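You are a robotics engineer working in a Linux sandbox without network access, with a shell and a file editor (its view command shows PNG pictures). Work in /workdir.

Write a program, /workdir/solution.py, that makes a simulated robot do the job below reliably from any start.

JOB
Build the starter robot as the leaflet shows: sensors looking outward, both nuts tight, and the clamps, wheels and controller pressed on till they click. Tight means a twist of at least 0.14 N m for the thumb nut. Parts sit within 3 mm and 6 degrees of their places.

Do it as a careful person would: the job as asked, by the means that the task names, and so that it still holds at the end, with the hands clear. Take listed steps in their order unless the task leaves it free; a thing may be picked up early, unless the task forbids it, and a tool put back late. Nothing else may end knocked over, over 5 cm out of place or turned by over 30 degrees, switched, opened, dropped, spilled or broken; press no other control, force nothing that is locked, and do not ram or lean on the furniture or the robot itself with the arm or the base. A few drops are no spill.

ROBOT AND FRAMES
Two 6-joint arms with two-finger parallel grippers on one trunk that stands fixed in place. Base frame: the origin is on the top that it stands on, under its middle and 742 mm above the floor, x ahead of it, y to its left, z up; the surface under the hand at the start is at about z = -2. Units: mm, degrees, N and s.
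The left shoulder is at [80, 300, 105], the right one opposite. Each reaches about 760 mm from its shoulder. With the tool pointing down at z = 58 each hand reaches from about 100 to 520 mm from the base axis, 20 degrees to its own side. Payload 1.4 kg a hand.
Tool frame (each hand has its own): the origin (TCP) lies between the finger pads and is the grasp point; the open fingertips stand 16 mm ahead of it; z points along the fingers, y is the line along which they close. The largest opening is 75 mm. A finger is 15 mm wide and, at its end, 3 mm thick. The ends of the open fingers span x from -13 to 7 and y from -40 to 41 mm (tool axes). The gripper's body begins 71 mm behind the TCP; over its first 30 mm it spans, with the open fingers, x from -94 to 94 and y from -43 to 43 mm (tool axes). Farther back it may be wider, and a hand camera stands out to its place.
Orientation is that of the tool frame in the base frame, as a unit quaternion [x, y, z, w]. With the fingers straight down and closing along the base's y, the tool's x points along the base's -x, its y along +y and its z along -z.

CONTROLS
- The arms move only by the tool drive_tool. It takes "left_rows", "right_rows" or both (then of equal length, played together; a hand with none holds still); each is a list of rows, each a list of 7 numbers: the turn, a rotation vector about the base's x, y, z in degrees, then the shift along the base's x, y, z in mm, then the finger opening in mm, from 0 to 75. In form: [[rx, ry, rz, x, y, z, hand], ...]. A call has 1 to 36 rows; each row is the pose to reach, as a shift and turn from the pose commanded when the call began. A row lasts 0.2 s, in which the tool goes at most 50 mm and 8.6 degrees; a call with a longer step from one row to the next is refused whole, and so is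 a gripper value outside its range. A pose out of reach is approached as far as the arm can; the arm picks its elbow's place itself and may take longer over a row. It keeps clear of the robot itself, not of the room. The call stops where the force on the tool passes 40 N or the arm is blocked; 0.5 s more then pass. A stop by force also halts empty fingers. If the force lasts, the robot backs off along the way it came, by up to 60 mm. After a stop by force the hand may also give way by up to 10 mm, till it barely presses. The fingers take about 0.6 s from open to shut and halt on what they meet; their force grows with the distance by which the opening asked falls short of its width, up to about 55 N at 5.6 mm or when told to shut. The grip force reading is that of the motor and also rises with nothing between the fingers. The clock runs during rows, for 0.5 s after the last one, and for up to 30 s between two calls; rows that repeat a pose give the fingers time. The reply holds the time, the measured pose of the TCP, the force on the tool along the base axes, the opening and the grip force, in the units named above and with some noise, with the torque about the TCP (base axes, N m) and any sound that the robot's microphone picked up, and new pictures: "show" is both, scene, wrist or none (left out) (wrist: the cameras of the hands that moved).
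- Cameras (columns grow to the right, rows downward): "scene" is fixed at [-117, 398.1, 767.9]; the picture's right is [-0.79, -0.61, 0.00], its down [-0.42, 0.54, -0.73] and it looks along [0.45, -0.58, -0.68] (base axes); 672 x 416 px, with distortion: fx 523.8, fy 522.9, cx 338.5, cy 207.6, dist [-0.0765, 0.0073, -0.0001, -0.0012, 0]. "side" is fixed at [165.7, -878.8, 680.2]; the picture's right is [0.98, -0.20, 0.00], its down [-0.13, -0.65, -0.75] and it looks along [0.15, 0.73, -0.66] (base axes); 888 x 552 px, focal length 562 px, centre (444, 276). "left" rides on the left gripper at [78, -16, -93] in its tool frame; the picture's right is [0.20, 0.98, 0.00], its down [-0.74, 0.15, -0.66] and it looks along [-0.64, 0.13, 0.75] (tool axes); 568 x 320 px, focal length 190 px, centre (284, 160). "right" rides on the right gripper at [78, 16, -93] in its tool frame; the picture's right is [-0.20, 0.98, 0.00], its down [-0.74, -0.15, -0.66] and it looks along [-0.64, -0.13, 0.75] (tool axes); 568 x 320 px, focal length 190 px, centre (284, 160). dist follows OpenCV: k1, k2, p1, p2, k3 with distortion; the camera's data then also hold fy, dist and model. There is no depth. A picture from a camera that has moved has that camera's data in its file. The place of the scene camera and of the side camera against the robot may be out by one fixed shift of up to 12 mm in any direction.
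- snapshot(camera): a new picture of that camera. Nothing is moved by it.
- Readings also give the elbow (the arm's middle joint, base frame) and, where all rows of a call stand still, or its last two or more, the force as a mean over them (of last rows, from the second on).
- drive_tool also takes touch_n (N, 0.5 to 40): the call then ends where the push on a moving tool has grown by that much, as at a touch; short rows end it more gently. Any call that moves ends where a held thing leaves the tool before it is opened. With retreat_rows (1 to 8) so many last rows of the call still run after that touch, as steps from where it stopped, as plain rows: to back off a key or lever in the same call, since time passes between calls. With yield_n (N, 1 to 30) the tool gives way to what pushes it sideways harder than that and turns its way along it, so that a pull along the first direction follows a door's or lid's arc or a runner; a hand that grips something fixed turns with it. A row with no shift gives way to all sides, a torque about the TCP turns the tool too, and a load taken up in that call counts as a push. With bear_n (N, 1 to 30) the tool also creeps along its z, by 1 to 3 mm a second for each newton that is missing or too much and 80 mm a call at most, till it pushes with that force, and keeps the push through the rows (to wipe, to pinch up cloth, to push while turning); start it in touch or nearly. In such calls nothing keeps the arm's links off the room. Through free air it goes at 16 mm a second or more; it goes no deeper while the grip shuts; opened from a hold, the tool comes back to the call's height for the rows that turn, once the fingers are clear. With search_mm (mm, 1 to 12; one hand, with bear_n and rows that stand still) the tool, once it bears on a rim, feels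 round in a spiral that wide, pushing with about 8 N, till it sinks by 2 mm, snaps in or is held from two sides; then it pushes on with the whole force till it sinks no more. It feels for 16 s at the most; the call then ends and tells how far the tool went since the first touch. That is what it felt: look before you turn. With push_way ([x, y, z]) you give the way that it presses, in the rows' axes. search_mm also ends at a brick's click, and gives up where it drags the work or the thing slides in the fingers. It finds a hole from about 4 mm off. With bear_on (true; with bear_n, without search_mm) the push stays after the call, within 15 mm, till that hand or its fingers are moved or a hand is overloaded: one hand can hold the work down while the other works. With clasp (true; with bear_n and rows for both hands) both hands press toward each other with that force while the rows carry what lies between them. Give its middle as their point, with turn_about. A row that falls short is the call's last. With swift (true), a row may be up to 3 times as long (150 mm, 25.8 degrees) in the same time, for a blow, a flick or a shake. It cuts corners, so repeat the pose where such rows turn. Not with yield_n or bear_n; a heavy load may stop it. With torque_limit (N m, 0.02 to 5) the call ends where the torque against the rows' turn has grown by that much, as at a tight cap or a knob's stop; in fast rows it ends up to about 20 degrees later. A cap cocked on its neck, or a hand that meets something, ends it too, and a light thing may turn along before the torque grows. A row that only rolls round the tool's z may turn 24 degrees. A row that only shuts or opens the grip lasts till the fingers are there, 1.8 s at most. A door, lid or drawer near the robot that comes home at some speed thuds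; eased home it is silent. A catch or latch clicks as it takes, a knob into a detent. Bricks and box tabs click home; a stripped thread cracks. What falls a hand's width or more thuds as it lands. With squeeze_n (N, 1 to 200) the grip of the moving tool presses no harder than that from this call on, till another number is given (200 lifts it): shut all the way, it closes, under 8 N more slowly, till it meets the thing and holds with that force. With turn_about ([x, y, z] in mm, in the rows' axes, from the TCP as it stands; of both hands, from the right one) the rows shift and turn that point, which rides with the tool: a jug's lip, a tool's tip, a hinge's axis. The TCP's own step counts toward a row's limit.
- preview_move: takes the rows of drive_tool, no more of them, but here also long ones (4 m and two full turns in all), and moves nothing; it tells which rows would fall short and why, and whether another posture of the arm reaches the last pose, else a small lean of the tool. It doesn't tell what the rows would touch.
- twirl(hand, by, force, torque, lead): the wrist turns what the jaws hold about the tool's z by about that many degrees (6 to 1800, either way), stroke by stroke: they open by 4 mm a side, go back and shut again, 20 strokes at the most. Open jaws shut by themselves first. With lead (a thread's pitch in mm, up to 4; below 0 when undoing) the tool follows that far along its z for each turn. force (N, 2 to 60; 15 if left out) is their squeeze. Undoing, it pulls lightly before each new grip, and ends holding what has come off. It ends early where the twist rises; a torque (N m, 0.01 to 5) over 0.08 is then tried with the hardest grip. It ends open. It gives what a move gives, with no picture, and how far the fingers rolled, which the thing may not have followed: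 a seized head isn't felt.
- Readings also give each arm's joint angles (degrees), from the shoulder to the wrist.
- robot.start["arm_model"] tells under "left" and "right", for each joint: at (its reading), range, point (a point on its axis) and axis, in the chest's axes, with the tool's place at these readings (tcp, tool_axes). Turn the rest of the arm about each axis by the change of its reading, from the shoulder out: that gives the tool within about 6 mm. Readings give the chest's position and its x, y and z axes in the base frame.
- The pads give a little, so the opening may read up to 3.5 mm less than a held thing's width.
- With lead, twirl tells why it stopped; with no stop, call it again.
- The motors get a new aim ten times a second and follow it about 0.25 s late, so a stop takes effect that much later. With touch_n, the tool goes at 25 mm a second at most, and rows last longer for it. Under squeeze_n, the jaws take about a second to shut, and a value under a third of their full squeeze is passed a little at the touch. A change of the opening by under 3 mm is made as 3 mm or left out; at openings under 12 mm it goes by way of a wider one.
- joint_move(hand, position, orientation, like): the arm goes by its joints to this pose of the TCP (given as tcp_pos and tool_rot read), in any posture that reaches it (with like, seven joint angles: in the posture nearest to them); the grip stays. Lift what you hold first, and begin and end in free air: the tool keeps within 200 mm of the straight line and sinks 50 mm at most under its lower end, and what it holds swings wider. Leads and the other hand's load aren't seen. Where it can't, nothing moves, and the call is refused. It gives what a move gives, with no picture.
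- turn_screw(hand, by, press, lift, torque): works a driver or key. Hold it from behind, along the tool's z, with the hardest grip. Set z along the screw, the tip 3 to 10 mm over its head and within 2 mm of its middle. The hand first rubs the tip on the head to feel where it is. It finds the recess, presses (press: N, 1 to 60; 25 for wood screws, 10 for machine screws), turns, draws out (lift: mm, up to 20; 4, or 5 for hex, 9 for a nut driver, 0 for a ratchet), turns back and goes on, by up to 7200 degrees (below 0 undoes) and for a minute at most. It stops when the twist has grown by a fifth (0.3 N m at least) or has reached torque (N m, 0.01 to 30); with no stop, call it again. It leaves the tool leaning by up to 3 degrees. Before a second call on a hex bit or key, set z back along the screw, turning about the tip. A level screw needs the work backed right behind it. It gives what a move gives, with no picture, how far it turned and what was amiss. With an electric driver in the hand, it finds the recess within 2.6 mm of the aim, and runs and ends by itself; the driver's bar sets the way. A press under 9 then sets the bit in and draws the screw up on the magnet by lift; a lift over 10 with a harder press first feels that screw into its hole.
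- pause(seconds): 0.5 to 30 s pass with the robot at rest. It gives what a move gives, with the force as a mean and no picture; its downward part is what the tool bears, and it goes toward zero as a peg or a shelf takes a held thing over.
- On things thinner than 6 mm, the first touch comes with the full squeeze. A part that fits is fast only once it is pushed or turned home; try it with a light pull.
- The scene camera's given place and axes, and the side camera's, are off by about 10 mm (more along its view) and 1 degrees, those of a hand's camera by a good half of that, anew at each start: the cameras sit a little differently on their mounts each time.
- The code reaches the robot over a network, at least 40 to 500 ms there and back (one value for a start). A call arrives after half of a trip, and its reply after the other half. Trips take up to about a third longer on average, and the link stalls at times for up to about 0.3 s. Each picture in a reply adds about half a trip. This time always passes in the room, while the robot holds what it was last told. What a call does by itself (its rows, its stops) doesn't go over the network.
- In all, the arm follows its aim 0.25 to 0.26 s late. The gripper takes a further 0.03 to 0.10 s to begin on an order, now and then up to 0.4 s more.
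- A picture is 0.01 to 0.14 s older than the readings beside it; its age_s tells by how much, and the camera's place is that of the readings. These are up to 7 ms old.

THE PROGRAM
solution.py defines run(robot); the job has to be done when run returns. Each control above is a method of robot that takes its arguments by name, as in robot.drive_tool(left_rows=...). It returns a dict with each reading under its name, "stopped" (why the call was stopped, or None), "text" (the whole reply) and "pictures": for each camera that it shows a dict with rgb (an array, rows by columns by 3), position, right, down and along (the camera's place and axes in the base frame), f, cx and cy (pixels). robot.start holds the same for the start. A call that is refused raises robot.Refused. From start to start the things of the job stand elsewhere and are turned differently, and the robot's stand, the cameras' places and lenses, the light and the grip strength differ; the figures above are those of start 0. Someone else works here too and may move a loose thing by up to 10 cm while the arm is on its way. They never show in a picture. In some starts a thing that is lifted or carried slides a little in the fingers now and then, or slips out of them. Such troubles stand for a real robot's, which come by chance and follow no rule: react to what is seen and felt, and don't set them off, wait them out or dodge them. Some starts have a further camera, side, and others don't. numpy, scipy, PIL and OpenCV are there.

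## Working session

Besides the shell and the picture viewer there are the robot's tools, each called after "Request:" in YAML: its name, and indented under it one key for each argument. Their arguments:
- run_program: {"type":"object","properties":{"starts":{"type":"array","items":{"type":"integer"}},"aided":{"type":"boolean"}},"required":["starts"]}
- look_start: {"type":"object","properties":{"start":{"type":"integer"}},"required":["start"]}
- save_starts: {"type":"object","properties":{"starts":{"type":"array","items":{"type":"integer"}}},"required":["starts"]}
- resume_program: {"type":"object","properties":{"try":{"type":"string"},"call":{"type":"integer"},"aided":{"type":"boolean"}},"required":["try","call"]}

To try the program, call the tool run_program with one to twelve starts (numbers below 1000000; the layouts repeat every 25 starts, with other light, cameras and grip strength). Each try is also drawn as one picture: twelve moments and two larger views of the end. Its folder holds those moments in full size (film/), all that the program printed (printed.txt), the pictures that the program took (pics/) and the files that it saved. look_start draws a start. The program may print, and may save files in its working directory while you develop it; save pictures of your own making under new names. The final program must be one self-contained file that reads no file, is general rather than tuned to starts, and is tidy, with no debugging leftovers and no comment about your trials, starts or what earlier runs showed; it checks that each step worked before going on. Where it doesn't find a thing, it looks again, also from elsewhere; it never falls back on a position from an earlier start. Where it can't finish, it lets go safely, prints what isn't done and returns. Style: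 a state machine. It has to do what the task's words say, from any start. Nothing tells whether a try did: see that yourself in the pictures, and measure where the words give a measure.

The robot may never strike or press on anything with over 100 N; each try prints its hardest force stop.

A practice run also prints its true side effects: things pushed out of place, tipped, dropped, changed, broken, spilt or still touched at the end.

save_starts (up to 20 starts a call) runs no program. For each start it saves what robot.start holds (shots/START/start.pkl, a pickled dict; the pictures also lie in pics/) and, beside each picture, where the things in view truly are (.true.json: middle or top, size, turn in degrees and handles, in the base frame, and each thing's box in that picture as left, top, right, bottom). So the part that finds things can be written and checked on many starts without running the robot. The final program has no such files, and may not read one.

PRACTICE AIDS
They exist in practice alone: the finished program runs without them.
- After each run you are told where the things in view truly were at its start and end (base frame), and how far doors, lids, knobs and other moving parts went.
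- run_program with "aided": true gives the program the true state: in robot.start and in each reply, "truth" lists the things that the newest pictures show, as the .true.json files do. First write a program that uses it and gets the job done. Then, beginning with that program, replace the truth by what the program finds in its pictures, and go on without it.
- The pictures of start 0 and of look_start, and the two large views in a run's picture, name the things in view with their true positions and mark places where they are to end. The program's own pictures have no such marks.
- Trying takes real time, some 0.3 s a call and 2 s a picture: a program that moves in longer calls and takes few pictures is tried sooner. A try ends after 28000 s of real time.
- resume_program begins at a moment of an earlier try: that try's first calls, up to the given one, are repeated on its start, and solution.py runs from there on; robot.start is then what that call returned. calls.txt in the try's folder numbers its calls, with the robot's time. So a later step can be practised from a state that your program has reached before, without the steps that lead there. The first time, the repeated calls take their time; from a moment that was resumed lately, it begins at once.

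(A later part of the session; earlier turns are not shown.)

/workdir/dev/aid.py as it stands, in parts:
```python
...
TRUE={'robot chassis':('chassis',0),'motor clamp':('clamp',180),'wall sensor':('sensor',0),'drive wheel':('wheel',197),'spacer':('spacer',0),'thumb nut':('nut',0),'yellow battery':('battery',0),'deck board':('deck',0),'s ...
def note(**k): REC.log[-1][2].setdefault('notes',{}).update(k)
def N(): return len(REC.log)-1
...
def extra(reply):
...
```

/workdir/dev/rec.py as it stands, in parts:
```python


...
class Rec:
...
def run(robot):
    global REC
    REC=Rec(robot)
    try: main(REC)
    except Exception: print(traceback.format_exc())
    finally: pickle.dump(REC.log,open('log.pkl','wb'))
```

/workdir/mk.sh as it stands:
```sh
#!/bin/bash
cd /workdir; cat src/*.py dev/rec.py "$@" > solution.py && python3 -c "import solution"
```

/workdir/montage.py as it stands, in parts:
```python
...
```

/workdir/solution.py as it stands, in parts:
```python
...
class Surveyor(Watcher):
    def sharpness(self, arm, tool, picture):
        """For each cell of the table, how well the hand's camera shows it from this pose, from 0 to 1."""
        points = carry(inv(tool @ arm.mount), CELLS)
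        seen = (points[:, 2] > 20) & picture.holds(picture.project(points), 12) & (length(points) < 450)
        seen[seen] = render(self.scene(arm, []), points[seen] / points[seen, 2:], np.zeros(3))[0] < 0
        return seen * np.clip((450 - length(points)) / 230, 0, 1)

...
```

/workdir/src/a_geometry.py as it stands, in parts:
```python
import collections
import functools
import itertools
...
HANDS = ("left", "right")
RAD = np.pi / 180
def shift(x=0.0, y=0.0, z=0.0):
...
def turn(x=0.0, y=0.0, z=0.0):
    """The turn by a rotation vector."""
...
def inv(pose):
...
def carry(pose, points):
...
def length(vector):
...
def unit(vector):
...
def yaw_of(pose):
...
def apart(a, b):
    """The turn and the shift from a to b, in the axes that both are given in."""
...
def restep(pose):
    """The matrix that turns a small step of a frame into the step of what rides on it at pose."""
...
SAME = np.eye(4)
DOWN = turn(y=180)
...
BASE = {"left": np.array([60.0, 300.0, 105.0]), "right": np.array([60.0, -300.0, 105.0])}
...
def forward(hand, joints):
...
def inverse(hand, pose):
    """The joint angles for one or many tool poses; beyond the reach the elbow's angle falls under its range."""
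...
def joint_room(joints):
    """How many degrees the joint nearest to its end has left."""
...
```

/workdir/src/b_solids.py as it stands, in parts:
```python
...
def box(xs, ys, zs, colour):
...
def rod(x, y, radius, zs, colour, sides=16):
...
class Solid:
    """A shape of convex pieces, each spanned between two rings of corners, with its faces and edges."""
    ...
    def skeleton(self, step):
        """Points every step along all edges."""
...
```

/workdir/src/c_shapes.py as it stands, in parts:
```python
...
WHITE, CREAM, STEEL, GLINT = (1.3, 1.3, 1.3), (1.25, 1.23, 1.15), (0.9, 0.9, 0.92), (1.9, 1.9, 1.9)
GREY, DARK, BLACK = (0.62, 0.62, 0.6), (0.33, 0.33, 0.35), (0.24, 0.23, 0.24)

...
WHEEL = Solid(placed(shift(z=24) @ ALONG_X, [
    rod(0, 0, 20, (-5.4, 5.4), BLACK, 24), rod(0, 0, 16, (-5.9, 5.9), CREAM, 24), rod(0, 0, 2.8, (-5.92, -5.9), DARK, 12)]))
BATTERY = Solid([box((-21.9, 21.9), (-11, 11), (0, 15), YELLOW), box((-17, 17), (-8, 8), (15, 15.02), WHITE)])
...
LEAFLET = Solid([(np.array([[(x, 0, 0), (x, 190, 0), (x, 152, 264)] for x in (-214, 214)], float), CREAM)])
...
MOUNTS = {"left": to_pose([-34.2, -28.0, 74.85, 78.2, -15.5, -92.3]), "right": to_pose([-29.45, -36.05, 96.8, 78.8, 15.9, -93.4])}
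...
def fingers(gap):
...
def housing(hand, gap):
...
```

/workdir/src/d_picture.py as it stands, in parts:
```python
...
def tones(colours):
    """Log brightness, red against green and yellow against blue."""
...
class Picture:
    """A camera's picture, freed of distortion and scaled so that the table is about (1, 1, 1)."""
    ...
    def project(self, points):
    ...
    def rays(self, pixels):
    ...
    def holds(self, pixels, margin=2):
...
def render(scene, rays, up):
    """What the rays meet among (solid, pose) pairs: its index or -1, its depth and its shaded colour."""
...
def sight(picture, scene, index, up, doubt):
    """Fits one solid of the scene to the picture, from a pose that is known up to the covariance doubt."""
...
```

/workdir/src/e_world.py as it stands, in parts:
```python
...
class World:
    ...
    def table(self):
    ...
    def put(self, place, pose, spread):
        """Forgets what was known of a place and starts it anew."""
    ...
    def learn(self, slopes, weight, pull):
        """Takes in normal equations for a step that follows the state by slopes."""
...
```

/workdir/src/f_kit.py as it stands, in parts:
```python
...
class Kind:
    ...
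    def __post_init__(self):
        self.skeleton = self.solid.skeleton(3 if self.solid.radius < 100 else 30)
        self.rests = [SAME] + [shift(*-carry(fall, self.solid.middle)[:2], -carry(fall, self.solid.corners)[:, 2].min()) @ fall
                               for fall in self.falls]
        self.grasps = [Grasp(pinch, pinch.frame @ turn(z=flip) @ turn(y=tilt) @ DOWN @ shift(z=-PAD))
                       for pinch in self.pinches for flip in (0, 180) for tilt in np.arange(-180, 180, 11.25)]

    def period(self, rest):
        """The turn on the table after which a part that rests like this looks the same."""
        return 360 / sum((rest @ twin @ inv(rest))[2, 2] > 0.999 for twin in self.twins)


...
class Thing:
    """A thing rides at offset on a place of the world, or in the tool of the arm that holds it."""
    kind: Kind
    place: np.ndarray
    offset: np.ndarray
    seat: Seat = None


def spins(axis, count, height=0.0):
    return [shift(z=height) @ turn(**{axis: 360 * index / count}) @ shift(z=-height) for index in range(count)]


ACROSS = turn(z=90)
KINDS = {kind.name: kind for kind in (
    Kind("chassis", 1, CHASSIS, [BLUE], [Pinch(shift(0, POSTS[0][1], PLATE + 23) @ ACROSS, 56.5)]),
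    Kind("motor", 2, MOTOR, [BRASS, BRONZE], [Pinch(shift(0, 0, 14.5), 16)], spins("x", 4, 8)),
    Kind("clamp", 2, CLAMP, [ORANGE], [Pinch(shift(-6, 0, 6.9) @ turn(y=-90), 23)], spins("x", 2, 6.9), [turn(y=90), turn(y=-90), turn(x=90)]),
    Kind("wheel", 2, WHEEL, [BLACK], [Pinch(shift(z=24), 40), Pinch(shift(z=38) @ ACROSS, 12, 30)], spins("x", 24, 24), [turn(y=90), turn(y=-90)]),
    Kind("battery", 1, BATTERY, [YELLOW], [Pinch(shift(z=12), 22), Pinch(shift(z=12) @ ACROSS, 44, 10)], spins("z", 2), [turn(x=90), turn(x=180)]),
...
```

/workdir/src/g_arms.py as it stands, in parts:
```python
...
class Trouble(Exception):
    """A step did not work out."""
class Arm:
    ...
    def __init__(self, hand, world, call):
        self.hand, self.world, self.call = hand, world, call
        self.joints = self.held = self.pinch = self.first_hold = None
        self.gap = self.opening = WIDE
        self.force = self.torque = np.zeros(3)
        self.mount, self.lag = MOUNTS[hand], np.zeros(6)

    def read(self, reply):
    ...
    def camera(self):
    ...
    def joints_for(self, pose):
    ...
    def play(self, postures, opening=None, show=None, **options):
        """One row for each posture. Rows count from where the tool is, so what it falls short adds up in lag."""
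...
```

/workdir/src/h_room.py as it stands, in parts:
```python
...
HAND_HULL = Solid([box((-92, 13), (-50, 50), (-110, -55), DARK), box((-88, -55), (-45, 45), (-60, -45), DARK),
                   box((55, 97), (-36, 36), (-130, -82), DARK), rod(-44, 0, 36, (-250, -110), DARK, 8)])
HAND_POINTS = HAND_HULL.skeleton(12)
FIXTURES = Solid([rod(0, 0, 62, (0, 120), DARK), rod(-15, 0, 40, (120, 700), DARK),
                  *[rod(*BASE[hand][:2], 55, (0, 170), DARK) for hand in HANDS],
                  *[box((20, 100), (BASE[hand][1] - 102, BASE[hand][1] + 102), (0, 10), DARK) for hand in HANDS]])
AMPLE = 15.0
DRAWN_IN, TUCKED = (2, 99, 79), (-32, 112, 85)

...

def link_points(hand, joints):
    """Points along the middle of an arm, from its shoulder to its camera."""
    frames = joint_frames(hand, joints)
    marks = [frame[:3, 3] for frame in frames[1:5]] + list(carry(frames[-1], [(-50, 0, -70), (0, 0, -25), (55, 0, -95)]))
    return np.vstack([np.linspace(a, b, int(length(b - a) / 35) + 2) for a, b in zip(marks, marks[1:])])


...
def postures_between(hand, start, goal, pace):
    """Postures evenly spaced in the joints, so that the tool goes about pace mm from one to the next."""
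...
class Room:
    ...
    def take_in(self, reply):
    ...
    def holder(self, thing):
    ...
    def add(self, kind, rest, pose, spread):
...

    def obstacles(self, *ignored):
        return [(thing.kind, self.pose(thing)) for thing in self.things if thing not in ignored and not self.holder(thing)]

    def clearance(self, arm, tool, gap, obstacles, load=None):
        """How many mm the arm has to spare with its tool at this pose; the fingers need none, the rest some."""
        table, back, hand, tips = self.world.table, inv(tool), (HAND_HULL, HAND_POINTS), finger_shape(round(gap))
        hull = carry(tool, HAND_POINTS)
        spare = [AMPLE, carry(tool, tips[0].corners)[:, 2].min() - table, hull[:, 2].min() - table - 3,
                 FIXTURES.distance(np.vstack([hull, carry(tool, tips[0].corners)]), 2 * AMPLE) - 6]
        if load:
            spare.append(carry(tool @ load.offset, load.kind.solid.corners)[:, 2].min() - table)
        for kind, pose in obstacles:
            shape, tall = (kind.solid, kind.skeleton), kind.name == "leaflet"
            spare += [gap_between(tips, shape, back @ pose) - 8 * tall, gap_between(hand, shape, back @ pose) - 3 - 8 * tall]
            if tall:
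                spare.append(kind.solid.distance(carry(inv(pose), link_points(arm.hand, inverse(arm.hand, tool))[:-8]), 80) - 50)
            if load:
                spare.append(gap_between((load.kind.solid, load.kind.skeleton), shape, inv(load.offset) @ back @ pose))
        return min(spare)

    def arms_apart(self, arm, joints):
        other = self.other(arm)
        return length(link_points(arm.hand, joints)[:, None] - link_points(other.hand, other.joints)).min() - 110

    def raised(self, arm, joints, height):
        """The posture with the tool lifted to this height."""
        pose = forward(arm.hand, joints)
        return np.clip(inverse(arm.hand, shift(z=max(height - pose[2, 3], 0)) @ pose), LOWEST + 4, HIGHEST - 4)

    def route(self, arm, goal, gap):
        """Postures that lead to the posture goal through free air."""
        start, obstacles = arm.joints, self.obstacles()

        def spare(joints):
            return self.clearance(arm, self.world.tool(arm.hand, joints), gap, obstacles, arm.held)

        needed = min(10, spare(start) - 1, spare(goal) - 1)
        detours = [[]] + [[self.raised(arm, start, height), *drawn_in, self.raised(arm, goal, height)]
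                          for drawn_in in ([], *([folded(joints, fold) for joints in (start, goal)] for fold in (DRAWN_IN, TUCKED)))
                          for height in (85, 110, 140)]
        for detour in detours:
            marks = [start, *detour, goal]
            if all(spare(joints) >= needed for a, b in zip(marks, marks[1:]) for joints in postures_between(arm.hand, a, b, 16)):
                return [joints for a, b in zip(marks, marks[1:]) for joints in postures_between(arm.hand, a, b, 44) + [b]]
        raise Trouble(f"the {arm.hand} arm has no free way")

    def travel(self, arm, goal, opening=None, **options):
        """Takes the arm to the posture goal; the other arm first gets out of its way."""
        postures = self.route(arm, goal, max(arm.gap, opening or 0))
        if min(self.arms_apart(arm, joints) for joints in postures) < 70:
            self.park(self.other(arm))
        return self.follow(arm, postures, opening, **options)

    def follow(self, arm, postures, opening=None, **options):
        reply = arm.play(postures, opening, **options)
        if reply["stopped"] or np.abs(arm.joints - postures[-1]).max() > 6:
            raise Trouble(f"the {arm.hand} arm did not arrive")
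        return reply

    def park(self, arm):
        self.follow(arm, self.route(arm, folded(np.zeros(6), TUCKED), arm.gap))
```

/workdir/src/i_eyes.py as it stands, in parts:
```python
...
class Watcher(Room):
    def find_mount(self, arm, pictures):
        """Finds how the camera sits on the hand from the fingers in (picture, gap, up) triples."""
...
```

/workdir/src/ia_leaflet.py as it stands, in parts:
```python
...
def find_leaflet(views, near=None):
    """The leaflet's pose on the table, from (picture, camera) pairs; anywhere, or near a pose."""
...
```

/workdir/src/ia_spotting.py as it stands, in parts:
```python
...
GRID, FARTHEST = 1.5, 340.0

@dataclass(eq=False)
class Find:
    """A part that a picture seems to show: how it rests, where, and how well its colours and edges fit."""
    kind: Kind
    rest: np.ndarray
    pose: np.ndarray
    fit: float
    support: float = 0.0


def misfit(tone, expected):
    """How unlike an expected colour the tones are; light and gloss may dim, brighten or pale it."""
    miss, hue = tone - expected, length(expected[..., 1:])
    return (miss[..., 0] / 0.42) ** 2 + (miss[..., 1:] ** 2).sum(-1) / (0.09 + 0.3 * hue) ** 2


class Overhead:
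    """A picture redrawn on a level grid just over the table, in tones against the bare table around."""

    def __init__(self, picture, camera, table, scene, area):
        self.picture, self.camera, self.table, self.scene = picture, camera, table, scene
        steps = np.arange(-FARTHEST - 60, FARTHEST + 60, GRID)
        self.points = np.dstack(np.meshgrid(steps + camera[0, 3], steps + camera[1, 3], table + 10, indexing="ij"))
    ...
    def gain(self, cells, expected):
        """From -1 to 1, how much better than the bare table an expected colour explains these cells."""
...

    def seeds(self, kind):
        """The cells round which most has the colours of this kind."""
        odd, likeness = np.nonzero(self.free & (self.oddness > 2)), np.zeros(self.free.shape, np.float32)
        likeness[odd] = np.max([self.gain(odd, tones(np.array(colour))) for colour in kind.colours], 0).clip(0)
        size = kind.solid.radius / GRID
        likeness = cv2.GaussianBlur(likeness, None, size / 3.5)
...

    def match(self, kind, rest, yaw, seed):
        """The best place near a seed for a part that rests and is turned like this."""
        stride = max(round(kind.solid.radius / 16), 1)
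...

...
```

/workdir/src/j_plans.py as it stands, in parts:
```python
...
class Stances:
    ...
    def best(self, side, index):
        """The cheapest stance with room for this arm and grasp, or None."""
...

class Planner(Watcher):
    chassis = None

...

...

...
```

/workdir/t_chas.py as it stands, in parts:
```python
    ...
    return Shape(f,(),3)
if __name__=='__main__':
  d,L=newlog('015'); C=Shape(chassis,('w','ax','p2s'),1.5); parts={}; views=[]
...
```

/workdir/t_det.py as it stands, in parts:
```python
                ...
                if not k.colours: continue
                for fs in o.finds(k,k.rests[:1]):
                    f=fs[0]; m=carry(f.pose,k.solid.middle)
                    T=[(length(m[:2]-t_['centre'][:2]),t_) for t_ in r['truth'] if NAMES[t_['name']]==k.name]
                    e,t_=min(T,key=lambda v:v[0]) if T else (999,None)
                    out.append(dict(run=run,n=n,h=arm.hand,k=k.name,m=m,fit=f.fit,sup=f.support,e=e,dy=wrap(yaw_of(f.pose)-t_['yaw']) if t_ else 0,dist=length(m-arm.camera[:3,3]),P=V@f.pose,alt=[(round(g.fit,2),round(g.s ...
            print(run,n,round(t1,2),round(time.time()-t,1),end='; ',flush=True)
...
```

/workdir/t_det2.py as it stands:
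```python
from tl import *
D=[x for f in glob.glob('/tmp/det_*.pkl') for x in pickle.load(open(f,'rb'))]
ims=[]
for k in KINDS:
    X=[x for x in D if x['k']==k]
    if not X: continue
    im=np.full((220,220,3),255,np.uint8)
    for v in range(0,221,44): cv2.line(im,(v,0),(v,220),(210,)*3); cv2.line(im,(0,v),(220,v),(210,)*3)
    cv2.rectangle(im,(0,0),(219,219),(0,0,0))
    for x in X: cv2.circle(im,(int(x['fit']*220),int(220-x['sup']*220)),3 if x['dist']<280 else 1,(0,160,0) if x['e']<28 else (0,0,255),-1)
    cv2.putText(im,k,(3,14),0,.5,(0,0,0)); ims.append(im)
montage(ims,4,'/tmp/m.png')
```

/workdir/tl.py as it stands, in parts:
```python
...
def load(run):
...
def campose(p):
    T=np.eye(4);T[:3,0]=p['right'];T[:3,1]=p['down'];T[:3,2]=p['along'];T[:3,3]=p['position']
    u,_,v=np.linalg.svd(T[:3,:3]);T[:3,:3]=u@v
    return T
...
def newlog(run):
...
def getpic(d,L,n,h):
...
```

View /tmp/m.png

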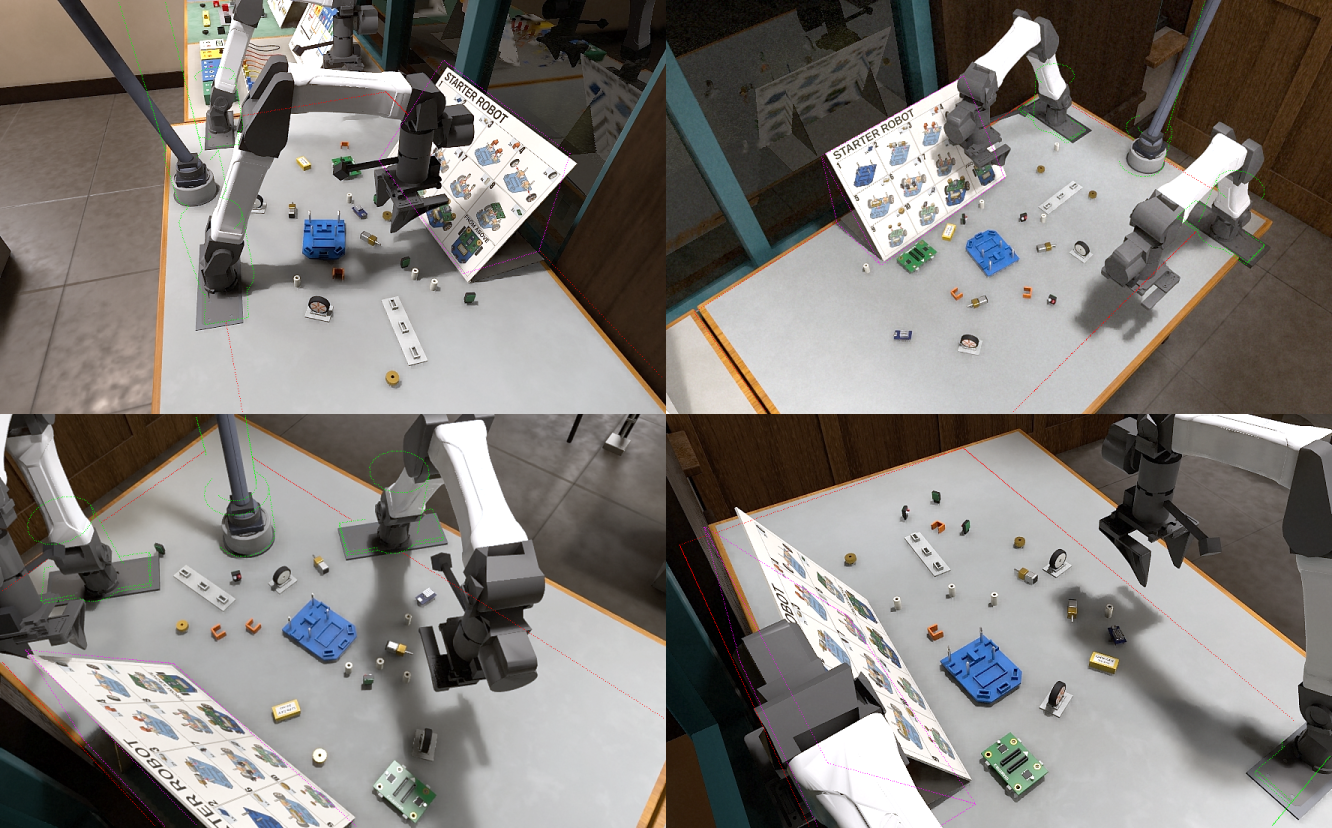

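```bash
cd /workdir
python3 - <<'E'
import re
def sub(p,a,b,n=1):
    s=open(p).read(); assert a in s,(p,a); open(p,'w').write(s.replace(a,b) if n==0 else s.replace(a,b,n))
open('/workdir/ed.py','w').write('''def sub(p,a,b,n=1):
    import glob
    p=p if '/' in p or p.endswith('.py') else glob.glob(f'/workdir/src/{p}_*.py')[0]
    s=open(p).read(); assert a in s,(p,a); open(p,'w').write(s.replace(a,b) if n==0 else s.replace(a,b,n))
def cut(p,a,z,b):
    """replace from a up to (not including) z"""
    import glob
    p=p if '/' in p or p.endswith('.py') else glob.glob(f'/workdir/src/{p}_*.py')[0]
    s=open(p).read(); i=s.index(a); j=s.index(z,i+1) if z else len(s); open(p,'w').write(s[:i]+b+s[j:])
''')
E
python3 - <<'E'
from ed import *
sub('c','GREY, DARK, BLACK = (0.62, 0.62, 0.6), (0.33, 0.33, 0.35), (0.24, 0.23, 0.24)','GREY, DARK, BLACK, SPOKES = (0.62, 0.62, 0.6), (0.33, 0.33, 0.35), (0.24, 0.23, 0.24), (1.25, 0.98, 0.85)')
sub('c','rod(0, 0, 16, (-5.9, 5.9), CREAM, 24), rod(0, 0, 2.8, (-5.92, -5.9), DARK, 12)]))','rod(0, 0, 16, (-5.9, 0), CREAM, 24), rod(0, 0, 16, (0, 5.9), SPOKES, 24),\n    rod(0, 0, 2.8, (-5.92, -5.9), DARK, 12)]))')
cut('ia_spotting' if 0 else 'src/ia_spotting.py','@dataclass(eq=False)\nclass Find','def misfit','''@dataclass(eq=False)
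class Find:
    """A part that a picture seems to show: how it rests, its pose in the camera, and how well it fits."""
    kind: Kind
    rest: np.ndarray
    pose: np.ndarray
    fit: float
    support: float = 0.0
    hue: float = 0.0
    shown: float = 0.0
    lead: float = 0.0

    @property
    def score(self):
        return self.support + 0.5 * self.hue + 0.3 * self.fit - 0.08 * (self.rest is not SAME)

    @property
    def middle(self):
        return carry(self.pose, self.kind.solid.middle)


''')
cut('src/ia_spotting.py','    def match(',None,'''    def template(self, kind, pose, seed, stride, reach):
        """The cells near a seed that a part at this pose in the camera covers, and its tones there."""
        patch = np.clip(seed[:, None] + stride * np.mgrid[-reach:reach + 1, -reach:reach + 1].reshape(2, -1), 0, len(self.free) - 1)
        owner, _, colour = render([(kind.solid, pose)], self.rays[tuple(patch)], self.camera[2, :3])
        return patch[:, owner == 0], tones(colour[owner == 0]).astype(np.float32)

    def on_table(self, kind, rest, yaw, ray):
        """The pose in the camera of a part that rests on the table with its middle on this ray."""
        level, eye, way = turn(z=yaw) @ rest, self.camera[:3, 3], self.camera[:3, :3] @ ray
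        middle = carry(level, kind.solid.middle)
        return inv(self.camera) @ shift(*(eye + way * (self.table + middle[2] - eye[2]) / way[2] - middle)) @ level

    def match(self, kind, rest, yaw, seed):
        """The best place near a seed for a part that rests and is turned like this."""
        stride = max(round(kind.solid.radius / 16), 1)
        cells, expected = self.template(kind, self.on_table(kind, rest, yaw, self.rays[tuple(seed)]), seed, stride, 18)
        moves = np.clip(seed[:, None] + stride * np.mgrid[-5:6, -5:6].reshape(2, -1), 0, len(self.free) - 1) - seed[:, None]
        gains = self.gain(tuple(np.clip(cells[:, None] + moves[..., None], 0, len(self.free) - 1)), expected).sum(1)
        ray = self.rays[tuple(seed + moves[:, gains.argmax()])]
        return Find(kind, rest, self.on_table(kind, rest, yaw, ray), gains.max() / (len(expected) + 10))

    def refine(self, find, seed):
        """Fits the edges of a find, and measures how far its hues agree and how much of it is shown."""
        solid = find.kind.solid
        about = restep(shift(*-carry(self.camera, find.middle)) @ self.camera @ find.pose)
        spread = np.array([1.5, 1.5, 7, solid.radius / 9, solid.radius / 9, 3])
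        seen = sight(self.picture, [(solid, find.pose), *self.scene], 0, self.camera[2, :3], about * spread ** 2 @ about.T)
        find.pose, find.support = seen.pose, seen.support * seen.count / (seen.count + 4)
        cells, expected = self.template(find.kind, find.pose, seed, 1, int(1.5 * solid.radius))
        free = self.free[tuple(cells)]
        one, other = (tone[free, 1:] * np.minimum(1.5 * np.exp(tone[free, :1]), 1) for tone in (expected, self.tone[tuple(cells)]))
        find.hue = 1 - 2 * ((one - other) ** 2).sum() / ((one ** 2).sum() + (other ** 2).sum() + 0.02 * len(one) + 1e-6)
        find.shown = free.sum() / (len(free) + 1)
        return find

    def finds(self, kind, rests):
        """The best find at each seed, with its lead over other ways in which the part might lie there."""
        for seed in self.seeds(kind):
            peaks = []
            for rest in rests:
                ring = [self.match(kind, rest, yaw, seed) for yaw in np.arange(0, kind.period(rest), 15)]
                top = np.argmax([find.fit for find in ring])
                tops = [find for index, find in enumerate(ring) if find.fit >= max(ring[index - 1].fit, ring[index + 1 - len(ring)].fit)]
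                if ring[top].fit > 0.12:
                    peaks += {*sorted(tops, key=lambda find: -find.fit)[:3], ring[top - len(ring) // 2]}
            if peaks:
                best, *others = sorted((self.refine(find, seed) for find in peaks), key=lambda find: -find.score)
                rivals = [find.score for find in others if kind.turned(inv(best.pose) @ find.pose) > 25]
                best.lead = min(best.score - max(rivals, default=0), 0.3)
                yield best


''')
sub('f','''    def period(self, rest):''','''    def turned(self, pose):
        """By how many degrees a pose in the part's frame differs from the nearest of its twins."""
        return np.arccos(min(max(np.trace(pose @ twin) for twin in self.twins) / 2 - 1, 1)) / RAD

    def period(self, rest):''')
sub('t_det.py','''for fs in o.finds(k,k.rests[:1]):
                    f=fs[0]; m=carry(f.pose,k.solid.middle)''','''for f in o.finds(k,k.rests[:1]):
                    m=carry(arm.camera,f.middle)''')
sub('t_det.py',"yaw_of(f.pose)","yaw_of(arm.camera@f.pose)")
sub('t_det.py',"P=V@f.pose,alt=[(round(g.fit,2),round(g.support,2)) for g in fs[1:2]]","P=f.pose,hue=f.hue,shown=f.shown,lead=f.lead,score=f.score")
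sub('h','box((20, 100), (BASE[hand][1] - 102, BASE[hand][1] + 102), (0, 10), DARK)','box((14, 106), (BASE[hand][1] - 108, BASE[hand][1] + 108), (-5, 8), DARK)')
sub('t_det2.py',"int(x['fit']*220)","int(x[sys.argv[1]]*220)")
sub('t_det2.py',"if x['k']==k]","if x['k']==k and x['shown']>.75]")
sub('t_det2.py',"x['e']<28","x['e']<42")
E
(python3 t_det.py 020_start0 020_start2 020_start14 > /tmp/o1 2>&1 & python3 t_det.py 020_start17 020_start21 > /tmp/o2 2>&1; wait); tail -c 200 /tmp/o1; tail -c 300 /tmp/o2; python3 t_det2.py hue
cat > t_a.py <<'E'
from tl import *
D=[x for f in sorted(glob.glob('/tmp/det_*.pkl')) for x in pickle.load(open(f,'rb'))]
for k in ('chassis','motor','clamp','wheel','sensor','deck'):
    print(k,' '.join(f"{x['dy']:.0f}/{x['lead']*100:.0f}" for x in D if x['k']==k and x['e']<42 and x['sup']>.38 and x['shown']>.75 and x['dist']<340))
E
python3 t_a.py
```

```text
.8; 020_start14 11 0.09 2.1; 020_start14 12 0.1 3.0; 020_start14 13 0.09 3.4; 020_start14 15 0.1 1.3; 020_start14 17 0.1 3.6; 020_start14 18 0.1 2.6; 020_start14 19 0.09 2.6; 020_start14 21 0.11 1.0;  1.7; 020_start21 8 0.09 1.1; 020_start21 9 0.14 2.8; 020_start21 10 0.12 4.1; 020_start21 11 0.09 3.0; 020_start21 12 0.1 2.6; 020_start21 13 0.11 4.3; 020_start21 15 0.12 1.0; 020_start21 17 0.1 4.2; 020_start21 18 0.1 2.5; 020_start21 19 0.2 3.4; 020_start21 20 0.12 4.0; 020_start21 22 0.16 1.3; chassis -4/30 -4/30 -0/22 3/30 -5/30 -2/27 3/30 0/30
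motor 176/30 -3/26 -3/30 175/30 177/30 -178/30 -178/27 4/17 -178/28 2/7 4/30 178/30 -2/30 -3/22 177/30 177/30 -2/9 179/18 7/24 -175/16 -177/19 3/17 -177/30 5/25 1/30 1/30 -3/13 174/30 -180/30
clamp -178/30 178/1 175/30 176/30 -175/30 -175/15 -177/30 -178/30 -177/30 -178/30 176/27 180/30 -177/30 177/30 178/6 -179/30 -179/30 -179/30 -179/30 -174/30 -177/30 -180/29 180/26 180/30 178/30
wheel -163/30 -164/30 15/16 21/30 -159/30 -166/4 47/13 41/16 -161/20 -157/30 -162/30 -162/30
sensor -11/30 -1/30 -6/30 -4/30 -8/30 -3/30 -5/30 3/30 10/30 1/30 5/30 5/30 -1/30 2/30 22/30 1/30 -4/30 -0/30 2/30 -1/30 9/30 2/30 5/30 14/30 -1/30 2/30 -4/30 -2/30 -4/30 -1/30 -2/30 -5/30
deck 3/21 -5/25 3/28 0/30 -1/15 0/30
```

View /tmp/m.png

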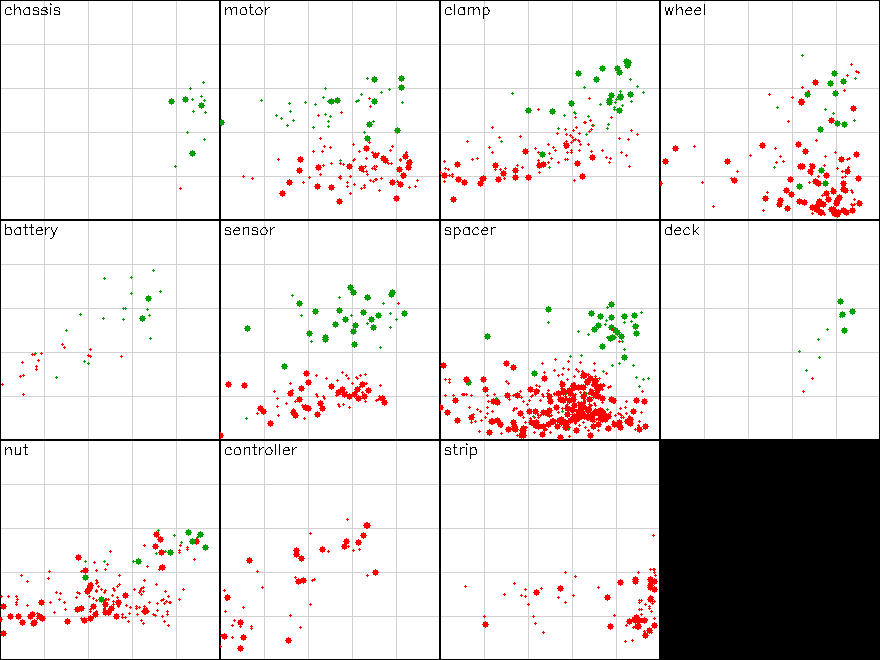

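```bash
cd /workdir && python3 - <<'E'
from ed import *
cut('h','DRAWN_IN, TUCKED','def link_points','''WALLS = np.array([610.0, 200.0])
INWARD = {"left": -1, "right": 1}
DRAWN_IN, TUCKED = (0, 101, 82), (-10, 119, 85)


def folded(swing, fold=TUCKED, roll=0.0):
    """The posture in which the shoulder, elbow and wrist take this fold."""
    return np.r_[swing, fold, 0, np.clip(roll, -45, 45)]


''')
cut('h','            if tall:\n','            if load:\n                spare.append(gap','''            if tall:
                links = carry(inv(pose), link_points(arm.hand, inverse(arm.hand, tool))[7:-8])
                spare += [kind.solid.distance(links, 80) - 50, (WALLS - links[:, :2]).min() - 45,
                          (WALLS - carry(inv(pose), hull)[:, :2]).min() - 15]
''')
cut('h','    def arms_apart','    def raised','')
sub('h','folded(joints, fold) for joints','folded(joints[0], fold, joints[5]) for joints')
cut('h','    def travel(',None,'''    def travel(self, arm, goal, opening=None, **options):
        """Takes the arm to the posture goal; the other arm first gets out of its way, unless it is at work."""
        postures = self.route(arm, goal, max(arm.gap, opening or 0))
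        if not self.other(arm).busy:
            self.make_way(self.other(arm), np.vstack([link_points(arm.hand, joints) for joints in postures]))
        return self.follow(arm, postures, opening, **options)

    def make_way(self, arm, swept):
        """Folds the arm and swings it aside if it is near these points."""
        def distance(joints):
            return length(link_points(arm.hand, joints)[:, None] - swept).min()

        aside = [folded(swing * INWARD[arm.hand]) for swing in (0, -25, 25, -50, -75, 50, -100, 75, -125, 100)]
        for joints in sorted([arm.joints, *aside], key=lambda joints: -min(distance(joints), 190)):
            if joints is arm.joints:
                return
            if self.clearance(arm, self.world.tool(arm.hand, joints), arm.gap, self.obstacles(arm)) > 5:
                with contextlib.suppress(Trouble):
                    self.follow(arm, self.route(arm, joints, arm.gap))
                    return

    def follow(self, arm, postures, opening=None, **options):
        """Plays the postures, and goes on after a row that fell a little short."""
        goal = postures[-1]
        for _ in range(5):
            reply = arm.play(postures + [goal] * ("show" in options), opening, **options)
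            misses = np.abs(np.subtract(postures, arm.joints)).max(1)
            if reply["stopped"] or "meet" in reply["text"]:
                break
            if misses[-1] < 5 or length(apart(forward(arm.hand, arm.joints), forward(arm.hand, goal))) < 12:
                return reply
            postures = postures[misses.argmin() + 1:] or [goal]
        raise Trouble(f"the {arm.hand} arm did not arrive")


''')
sub('h','start, obstacles = arm.joints, self.obstacles()','start, obstacles = arm.joints, self.obstacles(arm)')
cut('h','    def obstacles','    def clearance','''    def obstacles(self, *ignored):
        """The kinds and poses of the things that lie about, and of a hand that is at work."""
        return ([(thing.kind, self.pose(thing)) for thing in self.things if thing not in ignored and not self.holder(thing)] +
                [(HAND, arm.tool) for arm in self.arms if arm.busy and arm not in ignored])

''')
sub('h','HAND_POINTS = HAND_HULL.skeleton(12)\n','HAND_POINTS = HAND_HULL.skeleton(12)\nHAND = Kind("hand", 0, Solid(HAND_HULL.pieces + fingers(20).pieces), [])\n')
sub('g','self.mount, self.lag = MOUNTS[hand], np.zeros(6)','self.mount, self.lag, self.busy = MOUNTS[hand], np.zeros(6), False')
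sub('a','import functools','import contextlib\nimport functools')
sub('f','''    seat: Seat = None
''','''    seat: Seat = None
    belief: float = 0.0
    lead: float = 0.0

    @property
    def sure(self):
        """Whether enough views agree that it is there, and on the way it lies."""
        return self.belief >= 1.5 and self.lead >= 0.2
''')
sub('f','self.solid.skeleton(3 if self.solid.radius < 100 else 30)','self.solid.skeleton(3 if self.solid.radius < 100 else self.solid.radius / 12)')
E
cat > src/ib_survey.py <<'E'
# ------------------------------------------------------------------ looking over the table

CELLS = np.mgrid[-90:900:25, -750:751:25, 10:11].reshape(3, -1).T.astype(float)
NARROW = 14.0
CLEAR_FIND, LEAFLET_FOUND = 0.38, 150


def stated_camera(data):
    pose = shift(*data["position"])
    pose[:3, :3] = Rotation.from_matrix(np.c_[data["right"], data["down"], data["along"]]).as_matrix()
    return pose


def around(point, width):
    """A bell of height 1 over the cells of the table."""
    return np.exp(-0.5 * (length(CELLS[:, :2] - point[:2]) / width) ** 2)


class Surveyor(Watcher):
    def __init__(self, robot):
        super().__init__(robot)
        self.leaflet, self.unseen, self.upset = None, np.ones(len(CELLS)), set()
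        self.views = [(arm, arm.joints, Picture(robot.start["pictures"][arm.hand])) for arm in self.arms]
        for arm, _, picture in self.views:
            self.find_mount(arm, [(picture, arm.gap, arm.camera[2, :3])])

    def middle(self, thing):
        return carry(self.pose(thing), thing.kind.solid.middle)

    def all_of(self, kind):
        return [thing for thing in self.things if thing.kind is kind]

    def loose(self, thing):
        return bool(thing.kind.colours) and not thing.seat and not self.holder(thing)

    def hand_views(self):
        return [(picture, self.world.tool(arm.hand, joints) @ arm.mount) for arm, joints, picture in self.views]

    def locate_leaflet(self):
        """Finds the leaflet in the first pictures, or else with the arms tucked in and turned to and fro."""
        fixed = [data for camera, data in self.robot.start["pictures"].items() if camera not in HANDS]
        for swing in (None, 0, 35, -35, 70):
            for arm in self.arms * (swing is not None):
                goal = folded(self.views[HANDS.index(arm.hand)][1][0] + max(swing, 0) * INWARD[arm.hand], roll=swing)
                reply = self.follow(arm, postures_between(arm.hand, arm.joints, goal, 30), NARROW, show="both")
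                self.views.append((arm, arm.joints, Picture(reply["pictures"][arm.hand])))
                fixed[0] = reply["pictures"]["scene"]
            pose, score = find_leaflet([(Picture(data), stated_camera(data)) for data in fixed] + self.hand_views())
            if score > LEAFLET_FOUND:
                self.leaflet = self.add(KINDS["leaflet"], SAME, pose, 0)
                return
        raise Trouble("the leaflet was not found")

    def refine_leaflet(self):
        pose, score = find_leaflet(self.hand_views()[-10:], self.pose(self.leaflet))
        if score > LEAFLET_FOUND:
            self.world.put(self.leaflet.place, pose, 0)

    def kit_area(self, points):
        """How likely a part is to lie at these points: the kit is spread in front of the leaflet and beside it."""
        along, back, _ = np.moveaxis(carry(inv(self.pose(self.leaflet)), points), -1, 0)
        return (np.clip((590 - np.abs(along)) / 170, 0, 1) * np.clip((560 + back) / 160, 0, 1) *
                (back < np.where(np.abs(along) < 200, 20, 170)))

    def sharpness(self, arm, tool):
        """For each cell of the table, how well the hand's camera shows it from this pose, from 0 to 1."""
        picture, view, hand = self.views[HANDS.index(arm.hand)][2], inv(tool @ arm.mount), inv(arm.mount)
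        points = carry(view, CELLS)
        seen = (points[:, 2] > 20) & picture.holds(picture.project(points), 22) & (length(points) < FARTHEST + 40)
        scene = [(fingers(NARROW + 10), hand), (fingers(0), hand), (housing(arm.hand, NARROW), hand), (FIXTURES, view),
                 (LEAFLET, view @ self.pose(self.leaflet))]
        seen[seen] = render(scene, points[seen] / points[seen, 2:], np.zeros(3))[0] < 0
        return seen * np.clip((FARTHEST + 40 - length(points)) / 150, 0, 1)

    def viewpoints(self, margin):
        """The poses from which the table can be looked at, each with its arm and what it shows."""
        found, leaflet = [], self.pose(self.leaflet)
        obstacles = self.obstacles() + [(self.leaflet.kind, leaflet @ shift(x, -margin)) for x in (-margin, margin)]
        stances = [(reach, 105, 0, roll) for reach in (170, 250, 330, 410) for roll in (-100, -50, 0, 50, 100)]
        stances += [(490, 100, -15, 0), (570, 90, -33, 0)]
        for arm, swing, (reach, height, tilt, roll) in itertools.product(self.arms, range(-75, 106, 15), stances):
            tool = (shift(*BASE[arm.hand][:2], height) @ turn(z=swing * INWARD[arm.hand]) @ shift(reach) @
                    turn(y=tilt) @ DOWN @ turn(z=roll))
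            if (self.kit_area(tool[:3, 3]) > 0 and joint_room(arm.joints_for(tool)) > 2 and
                    self.clearance(arm, tool, NARROW, obstacles) > 12):
                found.append((arm, tool, self.sharpness(arm, tool)))
        return found

    def spot(self, arm, picture):
        """The clear finds of a picture, no two at one place; doubtful ones draw the next looks."""
        built = [thing for thing in self.things if thing.seat or self.holder(thing) or thing is self.leaflet]
        built += self.all_of(KINDS["chassis"]) * any(thing.seat for thing in built)
        view = Overhead(picture, arm.camera, self.world.table, self.scene(arm, built) + [(FIXTURES, inv(arm.camera))],
                        lambda points: self.kit_area(points) > 0)
        kinds = [kind for kind in KINDS.values() if kind.colours and sum(thing.kind is kind for thing in built) < kind.count]
        finds = [find for kind in kinds for find in view.finds(kind, kind.rests if kind in self.upset else [SAME])]
        clear = []
        for find in sorted(finds, key=lambda find: -find.score - find.support - min(find.kind.solid.radius, 30) / 100):
            if any(length(unit(find.middle) * length(other.middle) - other.middle) <
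                   0.75 * max(find.kind.solid.radius, min(other.kind.solid.radius, 45)) for other in clear):
                continue
            if find.support > CLEAR_FIND and find.shown > 0.7 and find.hue > 0:
                clear.append(find)
            elif find.support > 0.3 and find.hue > 0.3 and len(self.all_of(find.kind)) < find.kind.count:
                self.unseen += 2 * around(carry(arm.camera, find.middle), 20)
        return clear, view

    def surprise(self, arm, find, thing):
        """The slopes, weight and size of the turn and shift from where a thing is expected to a find."""
        middle, found = self.middle(thing), arm.camera @ find.pose
        slopes = self.world.slopes(arm.hand, arm.joints, thing.place, shift(*middle))[2:]
        sight_line, period = np.r_[0, unit(carry(arm.camera, find.middle) - arm.camera[:3, 3])], thing.kind.period(find.rest)
        yaw = (yaw_of(found @ inv(self.pose(thing))) + period / 2) % period - period / 2
        alike = find.rest is thing.offset and abs(yaw) < 30
        weight = np.diag([alike * (period > 45) / 7 ** 2, *[1 / 2.5 ** 2] * 3]) - np.outer(sight_line, sight_line) / 2.51 ** 2
        return slopes, weight, np.r_[yaw, carry(arm.camera, find.middle) - middle], alike

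    def oddness(self, arm, find, thing):
        slopes, weight, miss, _ = self.surprise(arm, find, thing)
        return miss @ np.linalg.solve(np.eye(4) + weight @ slopes @ self.world.cov @ slopes.T, weight @ miss)

    def credit(self, arm, find, thing):
        """Learns from a find that shows this thing."""
        slopes, weight, miss, alike = self.surprise(arm, find, thing)
        self.world.learn(slopes, weight, weight @ miss)
        worth = np.clip((find.support - 0.3) / 0.15, 0, 1.5) * min(250 / length(find.middle), 1) ** 2
        thing.belief, thing.lead = min(thing.belief + worth, 2), min(thing.lead + (1 if alike else -1) * find.lead * worth, 0.3)
        if thing.lead < 0:
            thing.offset, thing.lead = find.rest, -thing.lead
            self.world.put(thing.place, arm.camera @ find.pose @ inv(find.rest), (3, 3, 7))

    def scan(self, arm, reply):
        """Takes in the parts that the picture of a reply shows, and doubts those that it should show and doesn't."""
        picture = Picture(reply["pictures"][arm.hand])
        self.views.append((arm, arm.joints, picture))
        self.unseen *= 1 - 0.8 * self.sharpness(arm, arm.tool)
        finds, view = self.spot(arm, picture)
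        missed = [thing for thing in self.things if self.loose(thing)]
        while finds:
            pairs = [(self.oddness(arm, find, thing), find, thing) for find in finds for thing in missed if thing.kind is find.kind]
            oddness, find, thing = min(pairs + [(20, finds[0], None)], key=lambda pair: pair[0])
            finds.remove(find)
            missed = [other for other in missed if other is not thing]
            self.credit(arm, find, thing or self.add(find.kind, find.rest, arm.camera @ find.pose, (200, 200, 40)))
        for thing in missed:
            thing.belief -= view.shows(carry(inv(arm.camera), self.middle(thing)))
        for kind in KINDS.values():
            ranked = sorted(self.all_of(kind), key=lambda thing: -thing.belief - 9 * (not self.loose(thing)) + 0.1 * (thing in missed))
            for index, thing in enumerate(ranked):
                if thing.belief < 0 or (index >= kind.count and ranked[kind.count - 1].sure):
                    self.things.remove(thing)

    def lacking(self, kinds):
        return [kind for kind in kinds if sum(thing.sure for thing in self.all_of(kind)) < kind.count]

    def survey(self, kinds, looks):
        """Looks from one place after another until all parts of these kinds are known for sure."""
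        used = []
        for count in range(looks):
            if not self.lacking(kinds):
                break
            if count in (0, 5, 10):
                if count:
                    self.refine_leaflet()
                viewpoints = self.viewpoints(50 if len(self.views) < 9 else 10)
            interest = self.unseen * self.kit_area(CELLS) * any(len(self.all_of(kind)) < kind.count for kind in kinds)
            interest += sum(4 * around(self.middle(thing), 15) for thing in self.things if thing.kind in kinds and not thing.sure)
            arm, tool, _ = max(viewpoints, key=lambda view: view[2] @ interest * all(length(apart(view[1], old)) > 30 for old in used))
            used.append(tool)
            with contextlib.suppress(Trouble):
                self.scan(arm, self.travel(arm, arm.joints_for(tool), NARROW, show="wrist"))


E
cat >> src/ia_spotting.py <<'E'
E
python3 - <<'E'
from ed import *
sub('src/ia_spotting.py','    def seeds(self','''    def shows(self, point):
        """From 0 to 1, how plainly a part at this point of the camera's frame would be seen."""
        eye, way = self.camera[:3, 3], self.camera[:3, :3] @ point
        x, y = ((eye + way * (self.points[0, 0, 2] - eye[2]) / way[2] - self.points[0, 0])[:2] / GRID).astype(int).clip(8, len(self.free) - 8)
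        return self.free[x - 8:x + 8, y - 8:y + 8].all() * np.clip((FARTHEST - length(point)) / 120, 0, 1)

    def seeds(self''')
sub('j','class Planner(Watcher)','class Planner(Surveyor)')
E
cat >> dev/aid.py <<'E'
NAMES={k:v[0] for k,v in TRUE.items()}
_scan=Surveyor.scan
def scan(self,arm,reply):
    _scan(self,arm,reply)
    note(**{'look':(arm.hand,arm.gap,arm.mount,[(t.kind.name,inv(arm.camera)@self.pose(t),None) for t in self.things])})
Surveyor.scan=scan
def report(w):
    T=[e[2]['truth'] for e in REC.log if 'truth' in e[2]]; out=[]
    for t in (T[-1] if T else []):
        if t['name'] not in NAMES: continue
        e=min([(length(w.middle(th)[:2]-t['centre'][:2])) for th in w.all_of(KINDS[NAMES[t['name']]])],default=999)
        out.append(f"{e:.0f}" if e<12 else f"{NAMES[t['name']]}{t['centre'][:2]}:{e:.0f}")
    print('err',*out,'| lack',[k.name for k in w.lacking([k for k in KINDS.values() if k.colours])],'unsure',[(t.kind.name,w.middle(t)[:2].round().tolist()) for t in w.things if w.loose(t) and not t.sure],'table',round(w.world.table,1))


E
cat > exp/sv.py <<'E'
def main(robot):
    t=time.time(); w=Surveyor(robot); w.locate_leaflet(); P=w.pose(w.leaflet); print(N(),P[:2,3],round(yaw_of(P)),end=' ')
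    w.survey([k for k in KINDS.values() if k.pinches],30); w.refine_leaflet(); P=w.pose(w.leaflet); print(P[:2,3],round(yaw_of(P)),'views',len(w.views),'t',round(time.time()-t))
    report(w); note(world=(w.world.state,w.world.cov,[(t.kind.name,t.place,t.offset) for t in w.things]))
    for n,e in enumerate(REC.log):
        if 'text' in e[2] and n and extra(e[2]): print(n,extra(e[2])[:150])
E
sed -i 's/except Exception: print(traceback.format_exc())/except Exception as e: print("CRASH",repr(e),[(f.name,f.lineno) for f in traceback.extract_tb(e.__traceback__)][-5:])/' dev/rec.py
cat > t_sv.py <<'E'
from tl import *
import time
exec(open('dev/rec.py').read()); exec(open('dev/aid.py').read())
def full(d,L,n):
    r=dict(L[n][2]); r['pictures']={h:getpic(d,L,n,h) for h in r.get('pictures',{})}; return r
class Fake:
    Refused=Exception
    def __init__(s,r): s.start=r
if __name__=='__main__':
  for run in sys.argv[1:]:
    d,L=newlog(run); REC=Rec(Fake(full(d,L,0))); w=Surveyor(REC); leaf=[e[2]['notes']['leaf'] for e in L if 'leaf' in e[2].get('notes',{})][0]
    w.leaflet=w.add(KINDS['leaflet'],SAME,leaf,0)
    for n,(nm,a,r) in enumerate(L):
        w.take_in(r); REC.log.append(L[n])
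        for arm in w.arms:
            if n and arm.hand in r['pictures']: w.scan(arm,full(d,L,n))
        if n in (8,13): w.refine_leaflet()
    report(w); t=time.time(); w.refine_leaflet(); print(apart(leaf,w.pose(w.leaflet)),time.time()-t,len(w.viewpoints(10)),time.time()-t)
E
(python3 t_sv.py 020_start0 020_start2 020_start14 > /tmp/o1 2>&1 & python3 t_sv.py 020_start17 020_start21 > /tmp/o2 2>&1; wait); tail -n 12 /tmp/o1 /tmp/o2
```

```text
==> /tmp/o1 <==
err 11 11 11 spacer[449.0, -366.0]:13 11 spacer[478.0, -399.0]:12 spacer[212.0, -340.0]:12 deck[394.0, 23.0]:12 11 11 sensor[439.0, -333.0]:12 10 10 wheel[144.0, -90.0]:12 nut[339.0, -567.0]:14 clamp[298.0, -332.0]:12 | lack ['deck', 'strip'] unsure [('strip', [530.0, -30.0]), ('deck', [406.0, 26.0])] table -5.1
[  0.    0.   -4.  -22.7 -16.8  -5.1] 2.127678394317627 332 4.137892961502075
err 11 motor[258.0, -219.0]:12 9 spacer[222.0, -251.0]:13 7 spacer[76.0, -41.0]:13 spacer[511.0, -122.0]:278 12 battery[259.0, 247.0]:13 sensor[285.0, -291.0]:13 11 sensor[440.0, -419.0]:13 clamp[223.0, -76.0]:12 wheel[157.0, -105.0]:19 nut[398.0, -381.0]:13 9 | lack ['wheel', 'spacer', 'deck', 'strip'] unsure [('spacer', [65.0, -34.0]), ('spacer', [209.0, -251.0]), ('wheel', [519.0, -299.0]), ('strip', [567.0, -258.0]), ('deck', [248.0, 54.0])] table 0.6
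[  0.    0.    7.    3.8 -45.2   0.6] 1.190814733505249 236 2.7368311882019043
err 7 4 5 7 8 7 spacer[688.0, -196.0]:13 deck[230.0, 33.0]:999 3 7 sensor[383.0, -242.0]:155 sensor[725.0, -73.0]:18 6 6 nut[325.0, -250.0]:298 6 | lack ['chassis', 'wheel', 'sensor', 'spacer', 'deck', 'nut', 'controller', 'strip'] unsure [('wheel', [136.0, -7.0]), ('nut', [612.0, -170.0]), ('spacer', [319.0, -36.0]), ('chassis', [430.0, -95.0]), ('wheel', [436.0, -255.0]), ('wheel', [354.0, -348.0]), ('strip', [512.0, -235.0]), ('wheel', [152.0, 10.0]), ('controller', [259.0, -104.0]), ('wheel', [327.0, 203.0])] table -3.3
[  0.    0.    4.    9.7 -13.5  -3.3] 0.5323173999786377 267 2.2645134925842285

==> /tmp/o2 <==
err 6 7 7 7 9 6 7 3 8 8 sensor[5.0, -182.0]:244 sensor[110.0, -35.0]:81 7 2 nut[497.0, 62.0]:333 clamp[225.0, -16.0]:15 | lack ['clamp', 'wheel', 'battery', 'sensor', 'spacer', 'strip'] unsure [('wheel', [127.0, 47.0]), ('spacer', [267.0, 268.0]), ('clamp', [239.0, -19.0]), ('wheel', [509.0, 234.0]), ('battery', [672.0, 561.0]), ('battery', [731.0, 498.0]), ('battery', [403.0, 12.0]), ('clamp', [710.0, 480.0]), ('clamp', [731.0, 468.0]), ('battery', [851.0, 346.0]), ('clamp', [767.0, 453.0]), ('battery', [831.0, 368.0]), ('clamp', [778.0, 429.0]), ('battery', [805.0, 398.0]), ('strip', [124.0, -31.0]), ('battery', [458.0, 83.0]), ('clamp', [225.0, -89.0]), ('clamp', [220.0, -32.0]), ('wheel', [405.0, 275.0]), ('sensor', [96.0, 44.0]), ('wheel', [141.0, 129.0]), ('wheel', [133.0, 157.0])] table -6.7
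[  0.    0.    3.  -37.8 -18.6  -6.7] 1.09830904006958 281 3.153447389602661
err 7 4 7 6 6 6 4 8 9 7 7 5 5 8 8 5 | lack ['motor', 'wheel', 'sensor', 'spacer', 'strip'] unsure [('sensor', [105.0, 8.0]), ('strip', [186.0, -120.0]), ('wheel', [494.0, 258.0]), ('spacer', [390.0, -57.0]), ('sensor', [479.0, 183.0]), ('motor', [280.0, -3.0]), ('wheel', [518.0, 229.0])] table -1.4
[  0.    0.    1.    4.7 -17.3  -1.4] 1.2232072353363037 262 3.1801278591156006
```

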